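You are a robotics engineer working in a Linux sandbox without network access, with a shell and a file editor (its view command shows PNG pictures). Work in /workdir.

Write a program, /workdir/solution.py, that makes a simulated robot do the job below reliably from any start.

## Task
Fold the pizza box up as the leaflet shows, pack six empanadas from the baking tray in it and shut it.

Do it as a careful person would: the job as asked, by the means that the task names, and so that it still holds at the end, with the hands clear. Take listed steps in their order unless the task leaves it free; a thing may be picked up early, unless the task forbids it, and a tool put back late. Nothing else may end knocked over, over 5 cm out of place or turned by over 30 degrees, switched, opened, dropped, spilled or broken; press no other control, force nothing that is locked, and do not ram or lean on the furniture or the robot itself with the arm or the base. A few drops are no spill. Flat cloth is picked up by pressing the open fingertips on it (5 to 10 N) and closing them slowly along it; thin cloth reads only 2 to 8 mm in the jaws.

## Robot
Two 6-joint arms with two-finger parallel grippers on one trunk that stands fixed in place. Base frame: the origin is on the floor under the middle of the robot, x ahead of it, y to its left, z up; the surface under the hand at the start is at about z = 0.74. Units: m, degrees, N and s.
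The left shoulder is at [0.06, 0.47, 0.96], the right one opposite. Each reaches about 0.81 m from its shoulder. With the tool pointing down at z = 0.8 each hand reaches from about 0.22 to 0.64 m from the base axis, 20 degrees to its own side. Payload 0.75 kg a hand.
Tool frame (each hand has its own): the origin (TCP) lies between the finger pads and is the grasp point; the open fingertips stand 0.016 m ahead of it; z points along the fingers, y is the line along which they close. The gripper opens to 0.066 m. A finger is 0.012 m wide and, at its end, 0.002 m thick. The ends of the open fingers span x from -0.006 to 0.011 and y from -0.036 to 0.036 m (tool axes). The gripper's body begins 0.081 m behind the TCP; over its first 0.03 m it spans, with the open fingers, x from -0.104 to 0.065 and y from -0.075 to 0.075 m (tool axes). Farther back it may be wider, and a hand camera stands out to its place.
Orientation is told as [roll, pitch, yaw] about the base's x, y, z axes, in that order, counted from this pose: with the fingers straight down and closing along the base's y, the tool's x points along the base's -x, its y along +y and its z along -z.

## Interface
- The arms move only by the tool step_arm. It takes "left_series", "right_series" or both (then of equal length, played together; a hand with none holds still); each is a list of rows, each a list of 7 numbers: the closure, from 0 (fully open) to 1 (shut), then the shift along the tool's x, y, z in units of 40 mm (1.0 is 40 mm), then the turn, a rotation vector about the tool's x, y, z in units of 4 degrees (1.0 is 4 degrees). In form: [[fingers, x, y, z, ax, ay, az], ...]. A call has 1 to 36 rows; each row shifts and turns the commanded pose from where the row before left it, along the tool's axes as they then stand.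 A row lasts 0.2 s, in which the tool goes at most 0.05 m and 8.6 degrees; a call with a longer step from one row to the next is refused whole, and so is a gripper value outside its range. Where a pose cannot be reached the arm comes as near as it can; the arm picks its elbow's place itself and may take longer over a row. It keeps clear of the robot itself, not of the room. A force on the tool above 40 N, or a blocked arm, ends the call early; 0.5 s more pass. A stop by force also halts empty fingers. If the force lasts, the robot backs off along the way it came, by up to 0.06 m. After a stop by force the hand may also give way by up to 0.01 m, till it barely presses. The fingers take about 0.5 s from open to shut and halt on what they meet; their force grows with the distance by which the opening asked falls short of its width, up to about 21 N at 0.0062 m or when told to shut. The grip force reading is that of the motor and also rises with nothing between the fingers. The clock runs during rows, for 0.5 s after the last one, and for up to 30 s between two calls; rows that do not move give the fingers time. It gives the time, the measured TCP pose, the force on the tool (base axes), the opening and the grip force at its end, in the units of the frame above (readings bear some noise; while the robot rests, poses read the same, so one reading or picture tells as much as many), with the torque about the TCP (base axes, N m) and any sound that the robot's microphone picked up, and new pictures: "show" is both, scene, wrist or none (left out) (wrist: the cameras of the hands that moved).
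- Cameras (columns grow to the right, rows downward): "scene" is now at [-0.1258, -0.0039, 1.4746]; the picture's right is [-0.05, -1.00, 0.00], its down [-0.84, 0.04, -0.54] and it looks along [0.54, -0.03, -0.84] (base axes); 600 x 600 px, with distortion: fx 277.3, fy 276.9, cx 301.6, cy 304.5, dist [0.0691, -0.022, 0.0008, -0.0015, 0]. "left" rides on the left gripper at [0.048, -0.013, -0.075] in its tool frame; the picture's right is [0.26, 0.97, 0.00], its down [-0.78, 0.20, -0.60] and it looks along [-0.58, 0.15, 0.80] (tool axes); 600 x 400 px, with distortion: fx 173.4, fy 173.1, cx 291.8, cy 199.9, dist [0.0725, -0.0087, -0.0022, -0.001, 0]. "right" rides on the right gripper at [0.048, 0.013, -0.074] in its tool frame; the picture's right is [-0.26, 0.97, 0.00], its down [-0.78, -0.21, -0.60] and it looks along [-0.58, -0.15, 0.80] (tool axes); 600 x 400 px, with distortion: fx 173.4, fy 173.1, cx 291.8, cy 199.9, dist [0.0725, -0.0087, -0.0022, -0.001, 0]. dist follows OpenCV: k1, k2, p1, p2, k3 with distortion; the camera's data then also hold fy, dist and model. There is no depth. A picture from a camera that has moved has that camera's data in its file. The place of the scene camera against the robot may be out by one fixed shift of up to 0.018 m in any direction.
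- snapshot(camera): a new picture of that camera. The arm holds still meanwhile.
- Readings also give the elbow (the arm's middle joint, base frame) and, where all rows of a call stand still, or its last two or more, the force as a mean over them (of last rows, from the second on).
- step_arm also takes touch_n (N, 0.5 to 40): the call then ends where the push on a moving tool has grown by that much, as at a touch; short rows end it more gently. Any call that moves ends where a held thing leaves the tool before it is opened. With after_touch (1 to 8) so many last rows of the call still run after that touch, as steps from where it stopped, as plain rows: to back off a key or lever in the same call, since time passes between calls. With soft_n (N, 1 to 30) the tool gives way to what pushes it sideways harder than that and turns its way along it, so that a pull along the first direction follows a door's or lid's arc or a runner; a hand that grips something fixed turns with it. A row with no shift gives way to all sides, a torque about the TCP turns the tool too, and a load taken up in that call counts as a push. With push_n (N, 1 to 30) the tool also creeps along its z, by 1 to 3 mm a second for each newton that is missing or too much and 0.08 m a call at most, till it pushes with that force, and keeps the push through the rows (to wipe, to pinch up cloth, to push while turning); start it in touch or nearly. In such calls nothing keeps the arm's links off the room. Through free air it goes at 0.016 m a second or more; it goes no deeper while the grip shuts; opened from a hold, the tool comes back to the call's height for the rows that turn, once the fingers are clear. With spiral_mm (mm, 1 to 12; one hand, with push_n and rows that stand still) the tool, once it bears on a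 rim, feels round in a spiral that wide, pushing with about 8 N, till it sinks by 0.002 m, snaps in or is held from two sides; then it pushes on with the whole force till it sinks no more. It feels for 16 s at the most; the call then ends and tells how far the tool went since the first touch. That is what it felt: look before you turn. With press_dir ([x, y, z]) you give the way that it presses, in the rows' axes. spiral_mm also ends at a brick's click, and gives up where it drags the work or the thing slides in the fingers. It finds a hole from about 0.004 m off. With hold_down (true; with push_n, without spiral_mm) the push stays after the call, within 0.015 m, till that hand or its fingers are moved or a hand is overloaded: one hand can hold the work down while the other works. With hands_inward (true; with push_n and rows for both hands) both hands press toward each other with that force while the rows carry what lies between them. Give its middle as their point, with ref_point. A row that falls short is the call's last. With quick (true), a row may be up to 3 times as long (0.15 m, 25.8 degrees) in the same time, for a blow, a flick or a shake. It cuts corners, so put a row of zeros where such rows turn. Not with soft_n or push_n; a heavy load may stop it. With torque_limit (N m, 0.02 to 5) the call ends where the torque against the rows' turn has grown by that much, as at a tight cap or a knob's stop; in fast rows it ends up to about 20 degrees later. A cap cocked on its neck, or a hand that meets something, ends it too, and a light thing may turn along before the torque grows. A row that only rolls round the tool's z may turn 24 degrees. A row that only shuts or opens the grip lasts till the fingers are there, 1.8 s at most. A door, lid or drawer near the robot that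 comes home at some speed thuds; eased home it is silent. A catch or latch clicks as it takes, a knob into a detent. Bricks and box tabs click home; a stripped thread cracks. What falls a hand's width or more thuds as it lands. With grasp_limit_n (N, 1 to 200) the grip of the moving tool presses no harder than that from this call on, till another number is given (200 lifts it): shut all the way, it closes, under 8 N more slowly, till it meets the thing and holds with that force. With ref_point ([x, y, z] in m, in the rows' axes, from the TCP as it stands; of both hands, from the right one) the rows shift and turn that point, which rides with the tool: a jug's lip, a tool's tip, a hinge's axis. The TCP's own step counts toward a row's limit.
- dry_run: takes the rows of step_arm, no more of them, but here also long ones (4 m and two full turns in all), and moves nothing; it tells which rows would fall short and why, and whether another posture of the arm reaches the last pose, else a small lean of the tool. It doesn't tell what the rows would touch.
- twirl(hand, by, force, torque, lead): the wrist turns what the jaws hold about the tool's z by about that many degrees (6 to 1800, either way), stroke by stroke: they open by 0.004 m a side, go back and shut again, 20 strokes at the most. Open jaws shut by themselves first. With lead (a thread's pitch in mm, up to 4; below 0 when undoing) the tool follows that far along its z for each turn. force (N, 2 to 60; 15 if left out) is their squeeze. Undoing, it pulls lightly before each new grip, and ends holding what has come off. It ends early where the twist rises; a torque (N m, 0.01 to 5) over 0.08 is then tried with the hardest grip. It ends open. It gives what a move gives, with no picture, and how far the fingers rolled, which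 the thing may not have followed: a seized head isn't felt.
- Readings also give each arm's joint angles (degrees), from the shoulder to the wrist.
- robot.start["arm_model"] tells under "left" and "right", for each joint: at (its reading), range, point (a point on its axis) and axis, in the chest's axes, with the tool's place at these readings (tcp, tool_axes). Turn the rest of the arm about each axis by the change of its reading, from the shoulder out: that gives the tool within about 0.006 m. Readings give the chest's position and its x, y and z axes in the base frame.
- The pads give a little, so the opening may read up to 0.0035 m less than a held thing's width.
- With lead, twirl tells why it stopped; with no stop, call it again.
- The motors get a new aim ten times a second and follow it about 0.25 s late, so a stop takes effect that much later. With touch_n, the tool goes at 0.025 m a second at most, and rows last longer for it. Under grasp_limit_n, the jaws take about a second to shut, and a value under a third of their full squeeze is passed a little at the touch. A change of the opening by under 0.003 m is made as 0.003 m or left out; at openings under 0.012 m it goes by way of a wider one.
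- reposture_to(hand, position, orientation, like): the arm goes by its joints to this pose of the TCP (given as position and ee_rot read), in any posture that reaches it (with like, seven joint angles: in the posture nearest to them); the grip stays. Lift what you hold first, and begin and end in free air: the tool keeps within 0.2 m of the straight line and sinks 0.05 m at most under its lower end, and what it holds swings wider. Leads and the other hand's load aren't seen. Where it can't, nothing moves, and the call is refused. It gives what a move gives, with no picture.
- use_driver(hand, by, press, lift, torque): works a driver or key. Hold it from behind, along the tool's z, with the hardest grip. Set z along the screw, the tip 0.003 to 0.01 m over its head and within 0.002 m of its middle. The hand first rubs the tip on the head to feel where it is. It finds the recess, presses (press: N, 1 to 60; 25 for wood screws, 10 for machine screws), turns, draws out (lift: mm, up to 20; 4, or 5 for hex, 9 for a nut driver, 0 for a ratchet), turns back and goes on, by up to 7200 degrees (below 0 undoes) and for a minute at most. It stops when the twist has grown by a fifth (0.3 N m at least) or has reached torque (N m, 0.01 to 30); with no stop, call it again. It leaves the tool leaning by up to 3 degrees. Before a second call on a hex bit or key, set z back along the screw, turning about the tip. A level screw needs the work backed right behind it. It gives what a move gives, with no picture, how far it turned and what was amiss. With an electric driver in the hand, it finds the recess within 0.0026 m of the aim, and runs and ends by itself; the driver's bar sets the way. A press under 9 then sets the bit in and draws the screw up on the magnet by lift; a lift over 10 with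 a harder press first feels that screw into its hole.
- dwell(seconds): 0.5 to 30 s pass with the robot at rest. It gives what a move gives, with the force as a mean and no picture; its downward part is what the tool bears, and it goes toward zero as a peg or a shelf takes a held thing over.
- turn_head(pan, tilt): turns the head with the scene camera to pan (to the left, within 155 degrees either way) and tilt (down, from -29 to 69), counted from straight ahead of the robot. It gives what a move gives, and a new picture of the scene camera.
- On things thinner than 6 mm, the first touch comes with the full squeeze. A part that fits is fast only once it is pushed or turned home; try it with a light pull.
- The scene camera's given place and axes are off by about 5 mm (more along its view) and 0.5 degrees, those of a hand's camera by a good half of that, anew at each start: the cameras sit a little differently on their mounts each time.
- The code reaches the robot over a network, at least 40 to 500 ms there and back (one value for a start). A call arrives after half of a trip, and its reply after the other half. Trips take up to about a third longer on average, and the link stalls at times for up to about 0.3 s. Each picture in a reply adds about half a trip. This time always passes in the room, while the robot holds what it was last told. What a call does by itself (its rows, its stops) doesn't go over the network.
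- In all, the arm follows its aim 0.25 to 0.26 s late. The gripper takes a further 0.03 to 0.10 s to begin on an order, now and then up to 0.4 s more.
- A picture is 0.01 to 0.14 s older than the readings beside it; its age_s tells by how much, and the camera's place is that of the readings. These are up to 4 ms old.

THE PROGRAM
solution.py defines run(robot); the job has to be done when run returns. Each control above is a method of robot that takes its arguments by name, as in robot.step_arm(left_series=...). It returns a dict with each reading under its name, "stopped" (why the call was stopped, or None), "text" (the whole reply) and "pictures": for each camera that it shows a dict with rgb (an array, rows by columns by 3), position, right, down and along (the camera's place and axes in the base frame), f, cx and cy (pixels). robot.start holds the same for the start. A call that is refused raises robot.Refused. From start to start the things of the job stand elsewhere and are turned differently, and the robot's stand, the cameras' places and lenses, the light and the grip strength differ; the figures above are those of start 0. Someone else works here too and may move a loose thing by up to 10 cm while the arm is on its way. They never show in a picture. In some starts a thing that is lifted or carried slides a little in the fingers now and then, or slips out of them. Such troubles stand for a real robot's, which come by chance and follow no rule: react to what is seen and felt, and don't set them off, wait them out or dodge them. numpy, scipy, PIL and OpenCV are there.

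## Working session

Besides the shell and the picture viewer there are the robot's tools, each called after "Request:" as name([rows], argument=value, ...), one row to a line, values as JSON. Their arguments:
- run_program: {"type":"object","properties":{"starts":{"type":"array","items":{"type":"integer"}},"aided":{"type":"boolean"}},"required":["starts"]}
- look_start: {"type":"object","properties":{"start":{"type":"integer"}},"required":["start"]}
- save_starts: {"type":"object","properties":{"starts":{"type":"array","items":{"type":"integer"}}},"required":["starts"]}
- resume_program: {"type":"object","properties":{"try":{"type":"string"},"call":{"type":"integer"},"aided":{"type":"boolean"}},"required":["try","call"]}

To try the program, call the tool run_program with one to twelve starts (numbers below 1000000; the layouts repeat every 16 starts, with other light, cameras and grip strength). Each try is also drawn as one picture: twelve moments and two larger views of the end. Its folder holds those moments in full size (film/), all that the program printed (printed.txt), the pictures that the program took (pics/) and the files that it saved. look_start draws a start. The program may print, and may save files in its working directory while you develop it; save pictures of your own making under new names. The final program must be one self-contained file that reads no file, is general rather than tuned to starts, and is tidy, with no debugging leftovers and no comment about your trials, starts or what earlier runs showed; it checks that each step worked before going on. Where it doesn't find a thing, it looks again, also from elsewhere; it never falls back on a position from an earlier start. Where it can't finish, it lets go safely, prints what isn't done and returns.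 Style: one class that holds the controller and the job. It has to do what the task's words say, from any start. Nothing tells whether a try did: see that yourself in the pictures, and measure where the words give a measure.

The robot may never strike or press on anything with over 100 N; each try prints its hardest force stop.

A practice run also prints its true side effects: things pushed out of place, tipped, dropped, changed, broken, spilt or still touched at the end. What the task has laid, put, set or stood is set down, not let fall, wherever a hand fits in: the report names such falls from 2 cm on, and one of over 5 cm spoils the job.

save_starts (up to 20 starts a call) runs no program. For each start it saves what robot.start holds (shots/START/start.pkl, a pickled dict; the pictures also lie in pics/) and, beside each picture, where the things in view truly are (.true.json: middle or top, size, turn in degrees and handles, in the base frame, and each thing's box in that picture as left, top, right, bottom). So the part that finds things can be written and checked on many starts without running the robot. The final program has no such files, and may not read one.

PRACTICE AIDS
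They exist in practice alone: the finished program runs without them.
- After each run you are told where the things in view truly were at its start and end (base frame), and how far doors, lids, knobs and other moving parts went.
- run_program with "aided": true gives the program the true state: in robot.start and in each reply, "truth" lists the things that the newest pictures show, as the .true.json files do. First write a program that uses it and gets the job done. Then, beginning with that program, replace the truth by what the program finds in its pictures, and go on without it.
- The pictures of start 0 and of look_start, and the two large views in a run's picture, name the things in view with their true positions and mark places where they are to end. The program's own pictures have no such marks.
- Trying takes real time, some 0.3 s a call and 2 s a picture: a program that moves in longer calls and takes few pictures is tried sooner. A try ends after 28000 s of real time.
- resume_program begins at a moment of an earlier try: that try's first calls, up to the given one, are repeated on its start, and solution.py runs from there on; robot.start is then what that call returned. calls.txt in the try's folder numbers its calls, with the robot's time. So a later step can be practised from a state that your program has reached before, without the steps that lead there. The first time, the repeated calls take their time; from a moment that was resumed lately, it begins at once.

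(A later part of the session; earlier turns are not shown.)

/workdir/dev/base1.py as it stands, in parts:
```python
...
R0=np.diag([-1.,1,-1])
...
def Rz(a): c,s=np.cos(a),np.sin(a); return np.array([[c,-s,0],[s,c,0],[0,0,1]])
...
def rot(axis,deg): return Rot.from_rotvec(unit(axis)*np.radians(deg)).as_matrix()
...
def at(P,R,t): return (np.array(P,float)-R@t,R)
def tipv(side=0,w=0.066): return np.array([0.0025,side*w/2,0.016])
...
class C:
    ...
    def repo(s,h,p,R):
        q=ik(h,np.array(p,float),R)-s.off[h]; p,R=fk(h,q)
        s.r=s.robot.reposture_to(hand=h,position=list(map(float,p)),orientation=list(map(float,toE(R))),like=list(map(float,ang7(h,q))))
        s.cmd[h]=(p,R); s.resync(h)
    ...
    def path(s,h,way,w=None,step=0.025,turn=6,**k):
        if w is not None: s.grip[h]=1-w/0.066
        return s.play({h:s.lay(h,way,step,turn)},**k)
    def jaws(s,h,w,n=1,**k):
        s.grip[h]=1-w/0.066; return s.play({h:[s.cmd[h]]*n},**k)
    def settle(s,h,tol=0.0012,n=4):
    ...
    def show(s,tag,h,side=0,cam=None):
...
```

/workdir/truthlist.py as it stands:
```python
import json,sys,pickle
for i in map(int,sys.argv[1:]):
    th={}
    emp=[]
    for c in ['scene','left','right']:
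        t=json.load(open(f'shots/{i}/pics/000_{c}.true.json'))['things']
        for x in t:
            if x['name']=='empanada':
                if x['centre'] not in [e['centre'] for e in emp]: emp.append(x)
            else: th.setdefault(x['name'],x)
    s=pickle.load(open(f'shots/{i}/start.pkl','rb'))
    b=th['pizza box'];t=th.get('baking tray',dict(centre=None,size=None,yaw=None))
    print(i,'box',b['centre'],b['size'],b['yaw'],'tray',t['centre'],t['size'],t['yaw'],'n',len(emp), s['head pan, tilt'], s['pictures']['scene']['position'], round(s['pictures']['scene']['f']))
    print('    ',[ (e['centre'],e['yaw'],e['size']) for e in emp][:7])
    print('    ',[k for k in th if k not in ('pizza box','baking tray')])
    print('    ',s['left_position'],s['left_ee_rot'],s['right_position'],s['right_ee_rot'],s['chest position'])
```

Request:
run_program(starts=[0], aided=true)

```text
start 0: the program ran to its end; ended at 40 s after 30 calls; force stops 0; side effects: none; picture: runs/011_start0/film.png
truly, at the start (base frame, m): pizza box middle [0.43, -0.1, 0.741], turned -180.0 degrees; empanada middle [0.49, 0.329, 0.757], turned -161.0 degrees; pizza box inside top [0.43, -0.102, 0.743], turned -180.0 degrees; empanada middle [0.427, 0.233, 0.757], turned 10.0 degrees; empanada middle [0.407, 0.307, 0.757], turned 21.0 degrees; empanada middle [0.51, 0.255, 0.757], turned 18.0 degrees; empanada middle [0.593, 0.277, 0.757], turned -168.0 degrees; empanada middle [0.574, 0.351, 0.757], turned 8.0 degrees; pizza box right side middle [0.299, -0.1, 0.741], turned to 0.0 degrees (shut 90.0, open 0.0); baking tray middle [0.5, 0.292, 0.746], turned -75.0 degrees; pizza box right front ear middle [0.299, 0.037, 0.741], turned to -0.0 degrees (shut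 90.0, open 0.0); pizza box front wall middle [0.43, 0.036, 0.741], turned to -0.0 degrees (shut 90.0, open 0.0); pizza box wall top middle [0.43, 0.064, 0.741], turned to 0.0 degrees (shut 90.0, open 0.0); pizza box inner wall middle [0.43, 0.091, 0.741], turned to 0.0 degrees (shut 90.0, open 0.0); pizza box right back ear middle [0.299, -0.236, 0.741], turned to 0.0 degrees (shut 90.0, open 0.0); pizza box back wall middle [0.43, -0.237, 0.741], turned to -0.0 degrees (shut 90.0, open 0.0)
truly, at the end (base frame, m): pizza box middle [0.433, -0.095, 0.741], turned 180.0 degrees; empanada middle [0.49, 0.329, 0.757], turned -161.0 degrees; pizza box inside top [0.433, -0.096, 0.743], turned 180.0 degrees; empanada middle [0.427, 0.233, 0.757], turned 10.0 degrees; empanada middle [0.407, 0.307, 0.757], turned 21.0 degrees; empanada middle [0.51, 0.255, 0.757], turned 18.0 degrees; empanada middle [0.593, 0.277, 0.757], turned -168.0 degrees; empanada middle [0.574, 0.351, 0.757], turned 8.0 degrees; pizza box right side middle [0.302, -0.094, 0.742], turned to 0.1 degrees (shut 90.0, open 0.0); pizza box right back ear middle [0.301, -0.23, 0.742], turned to 0.1 degrees (shut 90.0, open 0.0); pizza box right front ear middle [0.302, 0.043, 0.742], turned to 0.0 degrees (shut 90.0, open 0.0); pizza box back wall middle [0.432, -0.231, 0.741], turned to 0.0 degrees (shut 90.0, open 0.0); pizza box front wall middle [0.433, 0.042, 0.742], turned to 0.1 degrees (shut 90.0, open 0.0); pizza box wall top middle [0.434, 0.069, 0.742], turned to -0.0 degrees (shut 90.0, open 0.0); baking tray middle [0.5, 0.292, 0.746], turned -75.0 degrees; pizza box inner wall middle [0.434, 0.097, 0.742], turned to -0.0 degrees (shut 90.0, open 0.0)
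truly, parts that move: pizza box right side turns from 90 (shut) to 0 (open) degrees: 0 at the start, 0 to 8.6 on the way, 0.1 at the end; pizza box right front ear turns from 90 (shut) to 0 (open) degrees: -0 at the start, -0 to -0 on the way, 0 at the end; pizza box front wall turns from 90 (shut) to 0 (open) degrees: -0 at the start, -0 to 0.1 on the way, 0.1 at the end; pizza box wall top turns from 90 (shut) to 0 (open) degrees: 0 at the start, 0 to 0 on the way, -0 at the end; pizza box inner wall turns from 90 (shut) to 0 (open) degrees: 0 at the start, 0 to 0 on the way, -0 at the end; pizza box right back ear turns from 90 (shut) to 0 (open) degrees: 0 at the start, 0 to 0.1 on the way, 0.1 at the end; pizza box back wall turns from 90 (shut) to 0 (open) degrees: -0 at the start, -0 to 0.1 on the way, 0 at the end; pizza box right lid wing turns from 90 (shut) to 0 (open) degrees: 0 at the start, 0 to 0 on the way, 0 at the end
3
hover r tip(334.7 -120.1 752.4) des (335 -120 752) F (6 8 -4) w66.0 g0  (430 -100 741) -180.0 0
dn r tip(334.0 -120.9 743.9) des (335 -120 743) F (-1 -3 7) w66.0 g0 
dn r tip(268.0 -120.8 742.3) des (269 -120 742) F (-1 -3 7) w66.0 g0 
dn r tip(334.1 -120.9 743.8) des (335 -120 738) F (-4 -5 16) w65.5 g0 
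dn r tip(268.6 -120.8 742.1) des (269 -120 737) F (-4 -5 16) w65.5 g0 
close r tip(334.0 -120.7 743.8) des (331 -120 738) F (-1 -3 14) w57.6 g6  (430 -100 741) -180.0 0
close r tip(276.4 -120.3 741.7) des (273 -120 737) F (-1 -3 14) w57.6 g6 
rot2 r tip(335.7 -117.9 744.0) des (335 -120 738) F (-7 -8 12) w57.2 g6 Rside=5 (432 -98 741) 180.0 0
rot6 r tip(335.4 -117.6 744.2) des (335 -120 738) F (-7 -8 10) w57.1 g6 Rside=9 (432 -98 741) 180.0 0
rot10 r tip(331.1 -117.4 744.4) des (327 -120 739) F (-4 -4 6) w42.1 g0  (426 -97 741) -180.0 0
rot15 r tip(311.7 -119.0 745.0) des (313 -120 744) F (-7 -7 3) w11.3 g0  (419 -96 741) -179.0 0
rot20 r tip(306.5 -119.4 748.1) des (308 -120 748) F (-6 -6 4) w0.0 g4  (419 -96 741) -179.0 0
rot25 r tip(307.2 -118.5 750.5) des (309 -120 750) F (-8 -8 3) w0.0 g5  (419 -96 741) -179.0 0
rot30 r tip(308.5 -118.5 752.6) des (310 -120 752) F (-9 -7 3) w0.0 g4  (419 -96 741) -179.0 0
open r tip(333.8 -114.0 744.9) des (337 -120 737) F (-8 -7 13) w63.2 g0  (432 -94 741) 180.0 0
up r tip(336.3 -118.7 837.6) des (338 -120 838) F (-0 0 -5) w65.5 g0  (433 -95 741) 180.0 0
```

```bash
cd /workdir; ls; ls dev runs; cat dev/base1.py; cat dev/kin.py
```

```text
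dev
pics
runs
shots
solution.py
start0
truthlist.py
dev:
base0.py
base1.py
bundle.py
fitsag.py
fitsag2.py
fitsag3.py
geo.py
kin.py
mont.py
mosaic.py
pnp.pkl
pnp.py

runs:
002_start1
003_start0
004_start0
005_start0
005_start12
005_start3
006_start0
007_start0
008_start0
009_start0
010_start0
011_start0
import numpy as np
from scipy.spatial.transform import Rotation as Rot
R0=np.diag([-1.,1,-1])
def Rx(a): c,s=np.cos(a),np.sin(a); return np.array([[1,0,0],[0,c,-s],[0,s,c]])
def Ry(a): c,s=np.cos(a),np.sin(a); return np.array([[c,0,s],[0,1,0],[-s,0,c]])
def Rz(a): c,s=np.cos(a),np.sin(a); return np.array([[c,-s,0],[s,c,0],[0,0,1]])
def toR(e): return Rot.from_euler('xyz',e,degrees=True).as_matrix()@R0
def toE(R): return Rot.from_matrix(R@R0).as_euler('xyz',degrees=True)
SG={'left':-1,'right':1}
UP=np.array([0.06,0,0.3]); FORE=0.3; HAND=0.1996
TOOL=np.array([[0,0,1],[0,1,0],[-1,0,0.]])
def q6(h,ang):
    a=np.radians(ang); s=SG[h]
    return np.array([s*a[0],a[1],a[3]-np.pi/2,s*a[4],a[5],s*a[6]])
def ang7(h,q):
    s=SG[h]; return np.degrees([s*q[0],q[1],0,q[2]+np.pi/2,s*q[3],q[4],s*q[5]])
def frames(h,q):
    S=np.array([0.06,-0.47*SG[h],0.96])
    A=Rz(q[0]);B=A@Ry(q[1]);E=S+B@UP;C=B@Ry(q[2]);W=E+C[:,0]*FORE;D=C@Rx(q[3]);F=D@Ry(q[4]);G=F@Rx(q[5])
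    P=W+F[:,0]*HAND
    pts=np.array([S,S,E,W,W,W]);ax=np.array([A[:,2],A[:,1],B[:,1],C[:,0],D[:,1],F[:,0]])
    return P,G@TOOL,pts,ax
def fk(h,q): return frames(h,q)[:2]
def ik(h,p,R,flip=False):
    S=np.array([0.06,-0.47*SG[h],0.96]); W=p-R[:,2]*HAND; d=W-S
    q0=np.arctan2(d[1],d[0]); r=np.hypot(d[0],d[1]); L=np.hypot(r,d[2]); a=np.linalg.norm(UP)
    if L>a+FORE-1e-4: return None
    al=np.arccos((a*a+L*L-FORE**2)/(2*a*L)); el=np.arctan2(d[2],r)+al
    q1=np.arctan2(UP[2],UP[0])-el
    er,ez=a*np.cos(el),a*np.sin(el)
    q2=-np.arctan2(d[2]-ez,r-er)-q1
    M=(Rz(q0)@Ry(q1+q2)).T@R@TOOL.T
    q4=np.arccos(np.clip(M[0,0],-1,1)); q3=np.arctan2(M[1,0],-M[2,0]); q5=np.arctan2(M[0,1],M[0,2])
    if flip:
        q4=-q4;q3=(q3+2*np.pi)%(2*np.pi)-np.pi;q5=(q5+2*np.pi)%(2*np.pi)-np.pi
    return np.array([q0,q1,q2,q3,q4,q5])
import pickle,re
def sag(h,q):
    P,R,pts,ax=frames(h,q)
    lw=(np.cross(pts[3]-pts,[0,0,-1.])*ax).sum(1);lp=(np.cross(P-pts,[0,0,-1.])*ax).sum(1)
    return np.radians([0,2.1*lw[1]+0.5*lp[1],0.5*lw[2]+0.6*lp[2],2.0*lp[3],0.1+1.5*lp[4],0])
def fric(h,q): return np.radians([0.24,0.2,0.48,0.16,0.18,0.2])+np.array([0,0.4,0,0,0,0])*np.abs(sag(h,q))
def unit(v): v=np.array(v,float); return v/np.linalg.norm(v)
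def rot(axis,deg): return Rot.from_rotvec(unit(axis)*np.radians(deg)).as_matrix()
def tool(z,x):
    z=unit(z); x=np.array(x,float); x=unit(x-z*(x@z)); return np.c_[x,np.cross(z,x),z]
def interp(a,b,step=0.025,turn=6):
    p0,Ra=a;p,R=b; rv=Rot.from_matrix(Ra.T@R).as_rotvec()
    n=int(max(1,np.ceil(np.linalg.norm(p-p0)/step-1e-6),np.ceil(np.degrees(np.linalg.norm(rv))/turn-1e-6)))
    return [(p0+(p-p0)*t,Ra@Rot.from_rotvec(rv*t).as_matrix()) for t in np.arange(1,n+1)/n]
def at(P,R,t): return (np.array(P,float)-R@t,R)
def tipv(side=0,w=0.066): return np.array([0.0025,side*w/2,0.016])
TIP=tipv(); TP=tipv(1); TM=tipv(-1)
X,Y,Z=np.eye(3)
OFF0={'left':np.radians([-1.5,-0.3,0.5,2.6,-2.95,-0.95]),'right':np.radians([1.31,-0.35,1.09,-3.25,-2.41,-1.85])}
class C:
    def __init__(s,robot,off=OFF0):
        s.robot=robot; s.r=robot.start; s.off=off; s.grip={h:1-s.r[h+'_opening']/0.066 for h in SG}; s.seen={}
        s.cmd={h:s.read(h) for h in SG}; s.des={h:s.pose(h) for h in SG}; s.dirn={h:np.zeros(6) for h in SG}; s.bias={h:np.zeros(6) for h in SG}
    def read(s,h): return np.array(s.r[h+'_position']),toR(s.r[h+'_ee_rot'])
    def q(s,h): return ik(h,*s.read(h))+s.off[h]
    def pose(s,h): return fk(h,s.q(h))
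    def resync(s,h):
        s.des[h]=s.pose(h); q=s.q(h); s.bias[h][:]=0
        s.dirn[h]=np.clip((ik(h,*s.cmd[h])+s.off[h]+sag(h,q)-q)/fric(h,q),-1,1)
    def repo(s,h,p,R):
        q=ik(h,np.array(p,float),R)-s.off[h]; p,R=fk(h,q)
        s.r=s.robot.reposture_to(hand=h,position=list(map(float,p)),orientation=list(map(float,toE(R))),like=list(map(float,ang7(h,q))))
        s.cmd[h]=(p,R); s.resync(h)
    def ff(s,h,poses):
        out=[]; q0=ik(h,*s.des[h])
        for P in poses:
            q=ik(h,*P)
            if q is None: raise Exception('unreachable %s %s'%(h,P[0]))
            s.dirn[h]=np.clip(s.dirn[h]+(q-q0)/np.radians(0.25),-1,1); q0=q
            out.append(fk(h,q-s.off[h]-sag(h,q)+fric(h,q)*s.dirn[h]+s.bias[h]))
        s.des[h]=poses[-1]
        res=[];a=s.cmd[h]
        for P in out: res+=interp(a,P,0.048,8.4); a=P
        return res
    def play(s,plans,**k):
        n=max(map(len,plans.values()))
        plans={h:P+[P[-1]]*(n-len(P)) for h,P in plans.items()}
        for i in range(0,n,36):
            ser={}; hist={}
            for h,P in plans.items():
                p,R=s.cmd[h]; rows=[]; hist[h]=[(p,R)]+P[i:i+36]
                for p2,R2 in P[i:i+36]:
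                    rows.append([float(x) for x in [np.clip(s.grip[h],0,1),*(R.T@(p2-p)/0.04),*(np.degrees(Rot.from_matrix(R.T@R2).as_rotvec())/4)]]); p,R=p2,R2
                ser[h+'_series']=rows; s.cmd[h]=(p,R)
            s.r=s.robot.step_arm(**ser,**k)
            ex=[l for l in s.r['text'].split('\n') if not l.startswith(('time','left_','right_','chest','head','left joints','right joints'))]
            if ex: print('  >>',ex)
            if s.r['stopped']:
                m=re.search(r'row (\d+)',s.r['stopped'])
                for h in plans:
                    if 'measured one' in s.r['stopped'] or not m: s.cmd[h]=s.read(h)
                    else:
                        (a,Ra),(b,Rb)=hist[h][int(m[1])-1:int(m[1])+1]; d=b-a
                        s.cmd[h]=(a+d*((s.read(h)[0]-a)@d)/max(d@d,1e-12),Rb)
                    s.resync(h)
                break
        return s.r
    def lay(s,h,way,step,turn):
        poses=[];a=s.des[h]
        for w in way: poses+=interp(a,w,step,turn); a=w
        return s.ff(h,poses)
    def path(s,h,way,w=None,step=0.025,turn=6,**k):
        if w is not None: s.grip[h]=1-w/0.066
        return s.play({h:s.lay(h,way,step,turn)},**k)
    def jaws(s,h,w,n=1,**k):
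        s.grip[h]=1-w/0.066; return s.play({h:[s.cmd[h]]*n},**k)
    def settle(s,h,tol=0.0012,n=4):
        for i in range(n):
            e=ik(h,*s.des[h])-s.q(h)
            if np.linalg.norm(s.des[h][0]-s.pose(h)[0])<tol: break
            m=np.abs(e)>np.radians([0.08,0.08,0.1,0.2,0.2,0.4])
            s.bias[h]+=np.where(m,e*0.8,0)
            s.dirn[h]=np.where(m,np.sign(e),s.dirn[h])
            s.play({h:s.ff(h,[s.des[h]])})
        return i
    def tip(s,h,t): p,R=s.pose(h); return p+R@t
    def show(s,tag,h,side=0,cam=None):
        t=tipv(side,s.r[h+'_opening'])
        for c in cam or []:
            r=s.robot.snapshot(camera=c)
            for x in r.get('truth',[]): s.seen[x['name']]=x
        a=' '.join(k[10:].replace('right ','R').replace('left ','L').replace(' ','')+'=%d'%round(v['now']) for k,v in s.seen.items() if abs(v.get('now',0))>0.6) if cam else ''
        bx=s.seen.get('pizza box',{}) if cam else {}
        f=lambda v:'(%s)'%' '.join('%.0f'%x for x in v)
        print(tag,h[0],'tip(%.1f %.1f %.1f)'%tuple(s.tip(h,t)*1000),'des',f((s.des[h][0]+s.des[h][1]@t)*1000),'F',f(s.r[h+'_wrist_force']),'w%.1f g%.0f'%(s.r[h+'_opening']*1000,s.r[h+'_grip_force']),a,*([f(np.array(bx['centre'])*1000),bx['yaw'],bx['tilt']] if bx else []))
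import numpy as np
from scipy.spatial.transform import Rotation as Rot
R0=np.diag([-1.,1,-1])
def Rx(a): c,s=np.cos(a),np.sin(a); return np.array([[1,0,0],[0,c,-s],[0,s,c]])
def Ry(a): c,s=np.cos(a),np.sin(a); return np.array([[c,0,s],[0,1,0],[-s,0,c]])
def Rz(a): c,s=np.cos(a),np.sin(a); return np.array([[c,-s,0],[s,c,0],[0,0,1]])
def toR(e): return Rot.from_euler('xyz',e,degrees=True).as_matrix()@R0
def toE(R): return Rot.from_matrix(R@R0).as_euler('xyz',degrees=True)
SG={'left':-1,'right':1}
UP=np.array([0.06,0,0.3]); FORE=0.3; HAND=0.1996
TOOL=np.array([[0,0,1],[0,1,0],[-1,0,0.]])
def q6(h,ang):
    a=np.radians(ang); s=SG[h]
    return np.array([s*a[0],a[1],a[3]-np.pi/2,s*a[4],a[5],s*a[6]])
def ang7(h,q):
    s=SG[h]; return np.degrees([s*q[0],q[1],0,q[2]+np.pi/2,s*q[3],q[4],s*q[5]])
def frames(h,q):
    S=np.array([0.06,-0.47*SG[h],0.96])
    A=Rz(q[0]);B=A@Ry(q[1]);E=S+B@UP;C=B@Ry(q[2]);W=E+C[:,0]*FORE;D=C@Rx(q[3]);F=D@Ry(q[4]);G=F@Rx(q[5])
    P=W+F[:,0]*HAND
    pts=np.array([S,S,E,W,W,W]);ax=np.array([A[:,2],A[:,1],B[:,1],C[:,0],D[:,1],F[:,0]])
    return P,G@TOOL,pts,ax
def fk(h,q): return frames(h,q)[:2]
def ik(h,p,R,flip=False):
    S=np.array([0.06,-0.47*SG[h],0.96]); W=p-R[:,2]*HAND; d=W-S
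    q0=np.arctan2(d[1],d[0]); r=np.hypot(d[0],d[1]); L=np.hypot(r,d[2]); a=np.linalg.norm(UP)
    if L>a+FORE-1e-4: return None
    al=np.arccos((a*a+L*L-FORE**2)/(2*a*L)); el=np.arctan2(d[2],r)+al
    q1=np.arctan2(UP[2],UP[0])-el
    er,ez=a*np.cos(el),a*np.sin(el)
    q2=-np.arctan2(d[2]-ez,r-er)-q1
    M=(Rz(q0)@Ry(q1+q2)).T@R@TOOL.T
    q4=np.arccos(np.clip(M[0,0],-1,1)); q3=np.arctan2(M[1,0],-M[2,0]); q5=np.arctan2(M[0,1],M[0,2])
    if flip:
        q4=-q4;q3=(q3+2*np.pi)%(2*np.pi)-np.pi;q5=(q5+2*np.pi)%(2*np.pi)-np.pi
    return np.array([q0,q1,q2,q3,q4,q5])
if __name__=='__main__':
    from geo import start
    for i in (0,1,5):
        s=start(i)
        for h in SG:
            q=q6(h,s['arm_model'][h]['at']); p,R=fk(h,q)
            print(p.round(4),s[h+'_position'],toE(R).round(1),s[h+'_ee_rot'],ang7(h,ik(h,p,R)).round(1))
    import re
    for l in open('../runs/004_start0/printed.txt'):
        if l.startswith('['):
            v=[eval(x) for x in re.findall(r'\[[^\]]*\]',l)]
            h='left' if v[0][1]>0.3 else 'right'
            q=ik(h,np.array(v[0]),toR(v[1]))
            print(v[0],v[1],(np.array(v[4])-ang7(h,q)).round(1),(fk(h,q6(h,v[4]))[0]-v[2]).round(4))
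```

```bash
cd /workdir; sed -n '/^def run/,$p' solution.py; cat runs/011_start0/printed.txt; cat dev/pnp.py; cat dev/geo.py; cat dev/mont.py
```

```text
def run(robot):
    b=C(robot); h='right'; y=-0.12
    b.repo('left',[0.33,0.3,0.95],R0)
    b.repo(h,[0.33,y,0.9],Rz(np.pi/2)@R0)
    R=rot(Y,-1.3)@Rz(np.pi/2)@R0; xi=0.335
    b.path(h,[at([xi,y,0.78],R,TM),at([xi,y,0.752],R,TM)]); print(b.settle(h)); b.show('hover',h,-1,['right'])
    for z in (0.743,0.738):
        b.path(h,[at([xi,y,z],R,TM)],step=0.003); b.show('dn',h,-1); b.show('dn',h,1)
    b.jaws(h,0,grasp_limit_n=7); b.show('close',h,-1,['right']); b.show('close',h,1)
    w=b.r[h+'_opening']
    if w<0.04: return
    for a in (2,6,10,15,20,25,30):
        R=rot(Y,a)@Rz(np.pi/2)@R0
        b.path(h,[at([xi,y,0.738],R,tipv(-1,w))],turn=2); b.show('rot%d'%a,h,-1,['right'])
    b.jaws(h,0.066); b.show('open',h,-1,['right'])
    b.path(h,[at([xi,y,0.84],R,tipv(-1,0.059))]); b.show('up',h,-1,['right'])
3
hover r tip(334.7 -120.1 752.4) des (335 -120 752) F (6 8 -4) w66.0 g0  (430 -100 741) -180.0 0
dn r tip(334.0 -120.9 743.9) des (335 -120 743) F (-1 -3 7) w66.0 g0 
dn r tip(268.0 -120.8 742.3) des (269 -120 742) F (-1 -3 7) w66.0 g0 
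dn r tip(334.1 -120.9 743.8) des (335 -120 738) F (-4 -5 16) w65.5 g0 
dn r tip(268.6 -120.8 742.1) des (269 -120 737) F (-4 -5 16) w65.5 g0 
close r tip(334.0 -120.7 743.8) des (331 -120 738) F (-1 -3 14) w57.6 g6  (430 -100 741) -180.0 0
close r tip(276.4 -120.3 741.7) des (273 -120 737) F (-1 -3 14) w57.6 g6 
rot2 r tip(335.7 -117.9 744.0) des (335 -120 738) F (-7 -8 12) w57.2 g6 Rside=5 (432 -98 741) 180.0 0
rot6 r tip(335.4 -117.6 744.2) des (335 -120 738) F (-7 -8 10) w57.1 g6 Rside=9 (432 -98 741) 180.0 0
rot10 r tip(331.1 -117.4 744.4) des (327 -120 739) F (-4 -4 6) w42.1 g0  (426 -97 741) -180.0 0
rot15 r tip(311.7 -119.0 745.0) des (313 -120 744) F (-7 -7 3) w11.3 g0  (419 -96 741) -179.0 0
rot20 r tip(306.5 -119.4 748.1) des (308 -120 748) F (-6 -6 4) w0.0 g4  (419 -96 741) -179.0 0
rot25 r tip(307.2 -118.5 750.5) des (309 -120 750) F (-8 -8 3) w0.0 g5  (419 -96 741) -179.0 0
rot30 r tip(308.5 -118.5 752.6) des (310 -120 752) F (-9 -7 3) w0.0 g4  (419 -96 741) -179.0 0
open r tip(333.8 -114.0 744.9) des (337 -120 737) F (-8 -7 13) w63.2 g0  (432 -94 741) 180.0 0
up r tip(336.3 -118.7 837.6) des (338 -120 838) F (-0 0 -5) w65.5 g0  (433 -95 741) 180.0 0
import numpy as np,cv2,pickle
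from scipy.spatial.transform import Rotation as Rot
from scipy.ndimage import map_coordinates
from geo import *
from kin import *
# half outline (x>0), from the front to the back, mm
HALF=np.array([(0,214.8),(41,214.8),(43,218.4),(75,218.4),(77,214.8),(103,214.8),(106,168),(109,164.8),(143.6,164.8),(154,146.8),(154,108),(156,108),(156,-109),(154,-109),(154,-146),(143.6,-164.8),(109,-164.8),(102,-171),(112,-173),(122,-178),(136,-194),(143,-212),(143,-350.5),(102.5,-366),(102,-372),(97,-373),(86,-414),(0,-414)],float)/1000
def segs(H):
    P=np.vstack([H,(H*[-1,1])[::-1][1:-1]]); return P,np.roll(P,-1,0)
def samples(H,ds=0.004):
    A,B=segs(H); out=[]
    for i,(a,b) in enumerate(zip(A,B)):
        L=np.linalg.norm(b-a)
        if L<0.008: continue
        n=max(1,int((L-0.004)/ds))
        for t in (np.arange(n)+.5)/n:
            t=(0.002+t*(L-0.004))/L; d=(b-a)/L
            out.append((*(a+t*(b-a)),-d[1],d[0],i,t))
    return np.array(out)
def project(c,q):
    z=np.maximum(q[:,2],1e-3);x=q[:,0]/z;y=q[:,1]/z;r2=np.minimum(x*x+y*y,6)
    k1,k2,p1,p2,k3=c.d; g=1+k1*r2+k2*r2*r2
    uv=np.c_[c.K[0,0]*(x*g+2*p1*x*y+p2*(r2+2*x*x))+c.K[0,2],c.K[1,1]*(y*g+p1*(r2+2*y*y)+2*p2*x*y)+c.K[1,2]]
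    uv[(q[:,2]<0.01)|(r2>=5)]=-999
    return uv
def fit(c,T,S,ranges=(28,20,14,8,5,3,3),top=0.0015,prior=(0.015,0.07)):
    """T=(R,t): box->world. returns corrected camera (R rows, pos)"""
    gray=np.log(cv2.GaussianBlur(c.rgb.astype('f').mean(2),(0,0),0.7)+8)
    P=np.c_[S[:,:2],np.full(len(S),top)]@T[0].T+T[1]; N=np.c_[S[:,2:4],np.zeros(len(S))]@T[0].T
    D=np.cross(N,[0,0,1.])
    x=np.zeros(6); H,W=gray.shape
    def pr(x,P): return project(c,(P-c.pos-x[:3])@(c.R@Rot.from_rotvec(x[3:]).as_matrix().T).T)
    for rg in ranges:
        uv=pr(x,P); t=pr(x,P+D*1e-3)-uv; t/=np.linalg.norm(t,axis=1)[:,None]+1e-9
        n=np.c_[-t[:,1],t[:,0]]; n*=np.sign(((pr(x,P+N*1e-3)-uv)*n).sum(1))[:,None]
        k=np.arange(-rg-2,rg+2.1,0.5); G=uv[:,None]+n[:,None]*k[None,:,None]
        v=sum(map_coordinates(gray,[G[...,1]+o*t[:,1:2],G[...,0]+o*t[:,0:1]],order=1,cval=np.nan) for o in (-1,0,1))/3
        g=v[:,:-4]-v[:,4:]; lo=np.log(75)
        g=np.where((np.nan_to_num(np.minimum(v[:,4:],np.roll(v,-3,1)[:,4:]))>lo)&(np.nan_to_num(v[:,:-4])>np.log(140)),np.nan_to_num(g),0)
        kk=k[2:-2]; j=np.argmax(np.minimum(g,0.35)*np.exp(-0.5*(kk/rg)**2)+0.2*g,1); j=np.clip(j,1,len(kk)-2); i=np.arange(len(S))
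        a,b,d=g[i,j-1],g[i,j],g[i,j+1]; off=kk[j]+0.5*np.clip(0.5*(a-d)/np.minimum(a-2*b+d,-1e-6),-1,1)
        ok=(b>0.08)&(a>0)&(d>0); tgt=uv+n*off[:,None]
        for it in range(4):
            u=pr(x,P); r=((tgt-u)*n).sum(1)
            J=np.array([((pr(x+e*1e-5,P)-u)*n).sum(1)/1e-5 for e in np.eye(6)]).T
            sg=max(0.4,rg/5); w=ok/(1+(r/sg)**2)/sg**2
            Pi=np.diag([prior[0]**-2]*3+[prior[1]**-2]*3)*4
            A=J.T@(J*w[:,None])+Pi; x=x+np.linalg.solve(A,J.T@(w*r)-Pi@x)
    good=ok&(abs(r)<1.2)
    return dict(x=x,n=good.sum(),nok=ok.sum(),rms=np.sqrt(np.mean(r[good]**2)),cov=np.linalg.inv(A),uv=u,tgt=tgt,ok=ok,good=good,r=r,nrm=n,P=P,
                R=c.R@Rot.from_rotvec(x[3:]).as_matrix().T,pos=c.pos+x[:3])
if __name__=='__main__':
    from PIL import Image
    np.set_printoptions(precision=1,suppress=True,linewidth=160)
    S=samples(HALF); res={}
    for st in (0,12,3):
        D=pickle.load(open(f'../runs/005_start{st}/cal.pkl','rb')); T=(np.eye(3),np.array(D['box']['centre'])+[0,0,0.0005])
        ims=[]
        for d in D['data']:
            if d['pic'] is None: continue
            c=Cam(d['pic']); f=fit(c,T,S); f['d']=d; res.setdefault(st,[]).append(f)
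            if st==0: print(d['h'][0],np.degrees(d['q']),f['x'][:3]*1000,np.degrees(f['x'][3:]),f['n'],f['nok'],round(f['rms'],2),np.sqrt(np.diag(f['cov']))[:3]*1000)
            im=c.rgb.copy()
            for u,g in zip(f['uv'],f['good']): cv2.circle(im,tuple(int(round(a)) for a in u),1,(0,200,0) if g else (255,0,0),-1)
            ims.append(im)
        if st==0: Image.fromarray(np.vstack([np.hstack(ims[i:i+3]) for i in (0,6,18)])).save('../pics/a.png')
    pickle.dump(res,open('pnp.pkl','wb'))
import numpy as np, cv2, json, pickle
from scipy.spatial.transform import Rotation as Rot
class Cam:
    def __init__(s,p):
        s.pos=np.array(p['position'],float)
        s.R=np.array([p['right'],p['down'],p['along']],float)
        s.K=np.array([[p['f'],0,p['cx']],[0,p.get('fy',p['f']),p['cy']],[0,0,1.]])
        s.d=np.array(p.get('dist',[0]*5),float)
        s.rgb=p.get('rgb')
    def proj(s,P):
        P=np.atleast_2d(np.array(P,float)); c=(P-s.pos)@s.R.T
        return cv2.projectPoints(c.reshape(-1,1,3),np.zeros(3),np.zeros(3),s.K,s.d)[0].reshape(-1,2)
    def rays(s,uv):
        uv=np.array(uv,float).reshape(-1,1,2)
        n=cv2.undistortPointsIter(uv,s.K,s.d,None,None,(3,40,1e-9)).reshape(-1,2)
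        return np.c_[n,np.ones(len(n))]@s.R
    def onz(s,uv,z):
        r=s.rays(uv); return s.pos+r*((z-s.pos[2])/r[:,2:3])
def load(png):
    from PIL import Image
    p=json.load(open(png.replace('.png','.json'))); p['rgb']=np.array(Image.open(png).convert('RGB')); return Cam(p)
def start(i): return pickle.load(open(f'/workdir/shots/{i}/start.pkl','rb'))
def ortho(c,x0,x1,y0,y1,z,res=0.001):
    xs=np.arange(x1,x0,-res); ys=np.arange(y1,y0,-res)
    X,Y=np.meshgrid(xs,ys,indexing='ij')
    P=np.c_[X.ravel(),Y.ravel(),np.full(X.size,z)]
    q=(P-c.pos)@c.R.T
    ok=q[:,2]>0.01
    x=q[:,0]/np.maximum(q[:,2],1e-3);y=q[:,1]/np.maximum(q[:,2],1e-3);r2=x*x+y*y
    k1,k2,p1,p2,k3=c.d
    g=1+k1*r2+k2*r2*r2
    u=c.K[0,0]*(x*g+2*p1*x*y+p2*(r2+2*x*x))+c.K[0,2];v=c.K[1,1]*(y*g+p1*(r2+2*y*y)+2*p2*x*y)+c.K[1,2]
    u[~ok|(r2>5)]=-10
    return cv2.remap(c.rgb,u.reshape(X.shape).astype('f'),v.reshape(X.shape).astype('f'),cv2.INTER_CUBIC)
import sys,glob
from PIL import Image,ImageDraw
# usage: mont.py rundir cam idxs [crop l,t,r,b] [scale] [cols]
d,cam=sys.argv[1:3]
fs=sorted(glob.glob(f'/workdir/runs/{d}/pics/*{cam}.png'))
idx=eval('list(range(len(fs)))['+sys.argv[3]+']') if ':' in sys.argv[3] else [int(x) for x in sys.argv[3].split(',')]
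crop=eval(sys.argv[4]) if len(sys.argv)>4 and sys.argv[4]!='-' else None
sc=float(sys.argv[5]) if len(sys.argv)>5 else 1
cols=int(sys.argv[6]) if len(sys.argv)>6 else 3
ims=[]
for i in idx:
    im=Image.open(fs[i])
    if 'scene' not in fs[i]: im=im.rotate(180)
    if crop: im=im.crop(crop)
    im=im.resize((int(im.width*sc),int(im.height*sc)),Image.LANCZOS)
    ImageDraw.Draw(im).text((3,3),f'{i} '+fs[i].split('/')[-1][:-4],fill=(255,0,0)); ims.append(im)
w,h=max(i.width for i in ims),max(i.height for i in ims)
W=Image.new('RGB',(w*min(cols,len(ims)),h*((len(ims)+cols-1)//cols)))
for k,im in enumerate(ims): W.paste(im,((k%cols)*w,(k//cols)*h))
W.save('/workdir/pics/a.png'); print(len(fs),W.size)
```

View /workdir/start0/pics/000_scene.png

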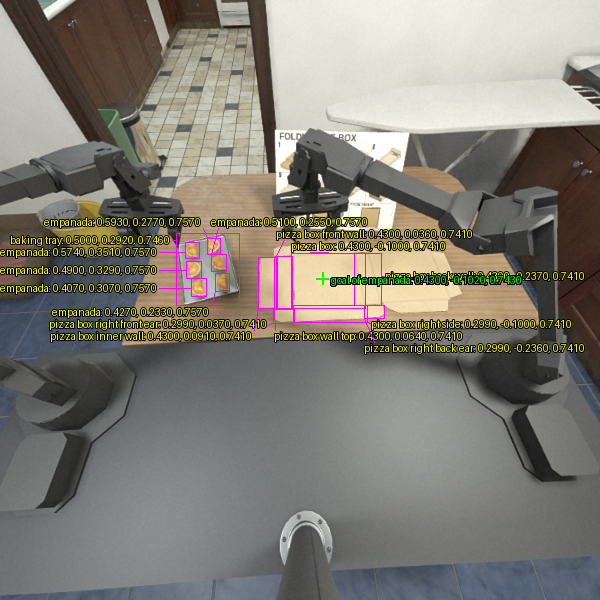

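```bash
cd /workdir; ls -la pics; ls runs/011_start0 runs/011_start0/pics; python3 truthlist.py 0; cat shots/0/pics/000_scene.true.json | head -c 2500; python3 dev/mont.py 011_start0 right 0,1,2,3,4,5 - 0.8 3
```

```text
total 4440
drwxr-xr-x 2 agent agent    4096 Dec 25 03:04 .
drwxr-xr-x 7 agent agent    4096 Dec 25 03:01 ..
-rw-r--r-- 1 agent agent  651769 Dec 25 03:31 a.png
-rw-r--r-- 1 agent agent 3151047 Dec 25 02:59 all.png
-rw-r--r-- 1 agent agent  725535 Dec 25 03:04 b.png
runs/011_start0:
calls.txt
film
film.png
pics
printed.txt
solution.py

runs/011_start0/pics:
000_left.json
000_left.png
000_right.json
000_right.png
000_scene.json
000_scene.png
009_right.json
009_right.png
015_right.json
015_right.png
017_right.json
017_right.png
019_right.json
019_right.png
022_right.json
022_right.png
024_right.json
024_right.png
026_right.json
026_right.png
029_right.json
029_right.png
031_right.json
031_right.png
033_right.json
033_right.png
036_right.json
036_right.png
0 box [0.43, -0.1, 0.741] [0.213, 0.223, 0.003] -180.0 tray [0.5, 0.292, 0.746] [0.17, 0.27, 0.012] -75.0 n 6 [-2.8, 57.4] [-0.1258 -0.0039  1.4746] 277
     [([0.49, 0.329, 0.757], -161.0, [0.069, 0.038, 0.027]), ([0.427, 0.233, 0.757], 10.0, [0.069, 0.038, 0.027]), ([0.407, 0.307, 0.757], 21.0, [0.069, 0.038, 0.026]), ([0.51, 0.255, 0.757], 18.0, [0.069, 0.038, 0.027]), ([0.593, 0.277, 0.757], -168.0, [0.069, 0.038, 0.027]), ([0.574, 0.351, 0.757], 8.0, [0.069, 0.038, 0.026])]
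     ['pizza box inside', 'pizza box right side', 'pizza box right front ear', 'pizza box front wall', 'pizza box wall top', 'pizza box inner wall', 'pizza box right back ear', 'pizza box back wall']
     [0.3644, 0.3078, 0.9948] [0.5, 0.9, -0.1] [0.348, -0.0503, 1.0171] [-1.1, 0.8, 0.4] [-0.0001, -0.0, 0.9599]
{"time_s": 0.0, "things": [{"name": "pizza box", "centre": [0.43, -0.1, 0.741], "size": [0.213, 0.223, 0.003], "yaw": -180.0, "tilt": 0, "foot_top_z": [0.74, 0.743], "box": [291, 253, 365, 308]}, {"name": "empanada", "centre": [0.49, 0.329, 0.757], "size": [0.069, 0.038, 0.027], "yaw": -161.0, "tilt": 0, "foot_top_z": [0.744, 0.771], "box": [186, 261, 201, 278]}, {"name": "pizza box inside", "top": [0.43, -0.102, 0.743], "size": [0.186, 0.186], "yaw": -180.0}, {"name": "empanada", "centre": [0.427, 0.233, 0.757], "size": [0.069, 0.038, 0.027], "yaw": 10.0, "tilt": 0, "foot_top_z": [0.744, 0.771], "box": [215, 273, 229, 291]}, {"name": "empanada", "centre": [0.407, 0.307, 0.757], "size": [0.069, 0.038, 0.026], "yaw": 21.0, "tilt": 0, "foot_top_z": [0.744, 0.77], "box": [191, 278, 206, 296]}, {"name": "empanada", "centre": [0.51, 0.255, 0.757], "size": [0.069, 0.038, 0.027], "yaw": 18.0, "tilt": 0, "foot_top_z": [0.744, 0.771], "box": [211, 254, 226, 271]}, {"name": "empanada", "centre": [0.593, 0.277, 0.757], "size": [0.069, 0.038, 0.027], "yaw": -168.0, "tilt": 0, "foot_top_z": [0.744, 0.771], "box": [207, 238, 220, 254]}, {"name": "empanada", "centre": [0.574, 0.351, 0.757], "size": [0.069, 0.038, 0.026], "yaw": 8.0, "tilt": 0, "foot_top_z": [0.744, 0.77], "box": [185, 242, 199, 258]}, {"name": "pizza box right side", "centre": [0.299, -0.1, 0.741], "moves": "turns", "axis": [0.0, 1.0, 0.0], "pivot": [0.324, -0.1, 0.741], "now": 0.0, "shut_open": [90.0, 0.0], "box":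 [293, 305, 367, 322]}, {"name": "baking tray", "centre": [0.5, 0.292, 0.746], "size": [0.17, 0.27, 0.012], "yaw": -75.0, "tilt": 0, "foot_top_z": [0.74, 0.752], "box": [176, 233, 239, 305]}, {"name": "pizza box right front ear", "centre": [0.299, 0.037, 0.741], "handles": [[0.303, 0.06, 0.741]], "moves": "turns", "axis": [1.0, 0.0, 0.0], "pivot": [0.298, 0.008, 0.741], "now": -0.0, "shut_open": [90.0, 0.0], "box": [273, 308, 294, 323]}, {"name": "pizza box front wall", "centre": [0.43, 0.036, 0.741], "moves": "turns", "axis": [1.0, 0.0, 0.0], "pivot": [0.43, 0.011, 0.741], "now": -0.0, "shut_open": [90.0, 0.0], "box": [276, 256, 292, 309]}, {"name": "pizza box wall top", "centre": [0.43, 0.064, 0.741], "moves": "turns", "axis": [1.0, 0.0, 0.0], "pivot": [0.43, 0.06, 0.741], "now": 0.0, "shut_open": [90.0, 0.0], "box": [274, 257, 277, 308]}, {"name": "pizza box inner wall", "centre": [0.43, 0.091, 0.741], "handles": [[0.43, 0.107, 0.741]], "moves": "turns", "axis": [1.0, 0.0, 0.0], "pivot": [0.12 (1440, 640)
```

View /workdir/pics/a.png

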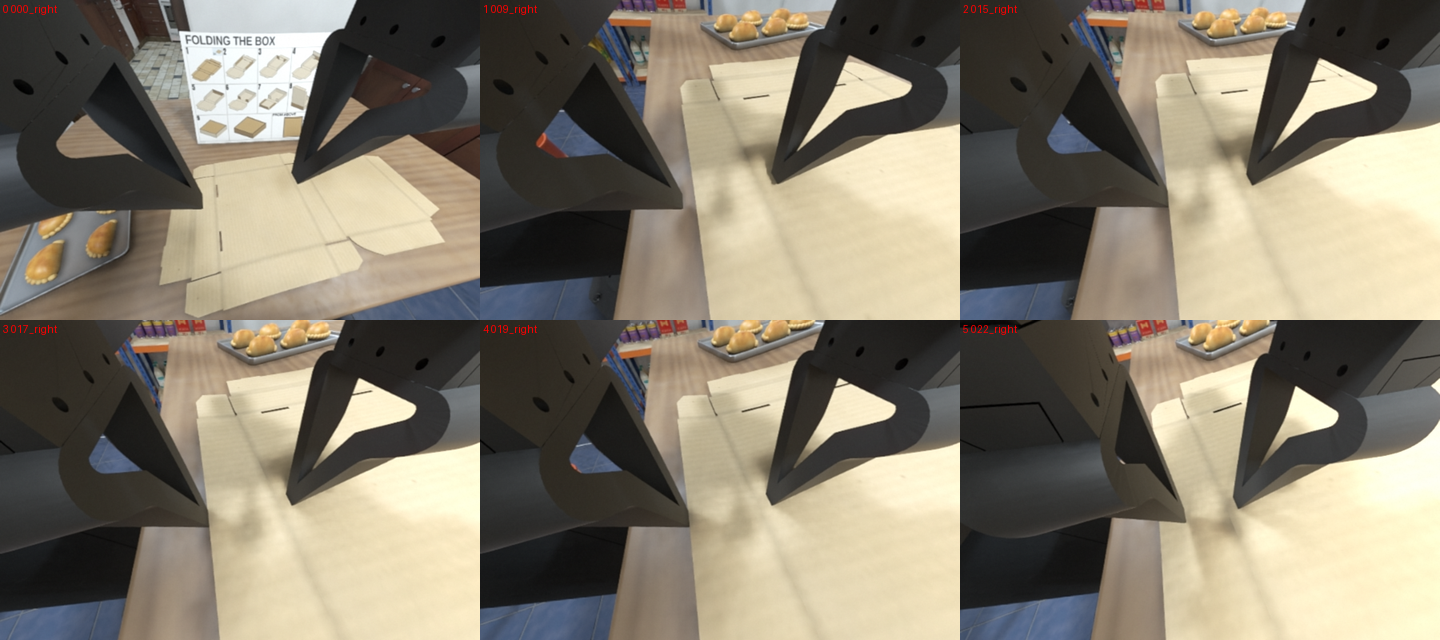

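```bash
cd /workdir/dev; cat base1.py > ../solution.py; cat >> ../solution.py <<'E'
def run(robot):
    b=C(robot); h='right'; y=-0.12
    b.repo('left',[0.33,0.3,0.95],R0)
    b.repo(h,[0.33,y,0.9],Rz(np.pi/2)@R0)
    RR=lambda a: rot(Y,a)@Rz(np.pi/2)@R0
    R=RR(-3.0); xi=0.335
    b.path(h,[at([xi,y,0.78],R,TM),at([xi,y,0.752],R,TM)]); print(b.settle(h)); b.show('hover',h,-1,['right'])
    b.path(h,[at([xi,y,0.737],R,TM)],step=0.003); b.show('dn',h,-1); b.show('dn',h,1)
    b.jaws(h,0,grasp_limit_n=10); b.show('close',h,-1); b.show('close',h,1)
    for a in (-2.3,-1.6,-1):
        w=b.r[h+'_opening']
        if w<0.060: break
        b.path(h,[at([xi,y,0.737],RR(a),TM)]); b.show('rot%.1f'%a,h,-1); b.show('rot',h,1)
    w=b.r[h+'_opening']
    if w<0.04: return
    for a in (15,25,35):
        b.path(h,[at([xi,y,0.737],RR(a),tipv(-1,w))],turn=4); b.show('rot%d'%a,h,-1,['right'])
        w=b.r[h+'_opening']
        if w<0.04: break
    b.jaws(h,0.066); b.show('open',h,-1,['right'])
    b.path(h,[at([xi,y,0.84],RR(a),tipv(-1,0.059))]); b.show('up',h,-1,['right'])
    robot.dwell(seconds=10); b.show('later',h,-1,['right'])
E
```

```text
(no output)
```

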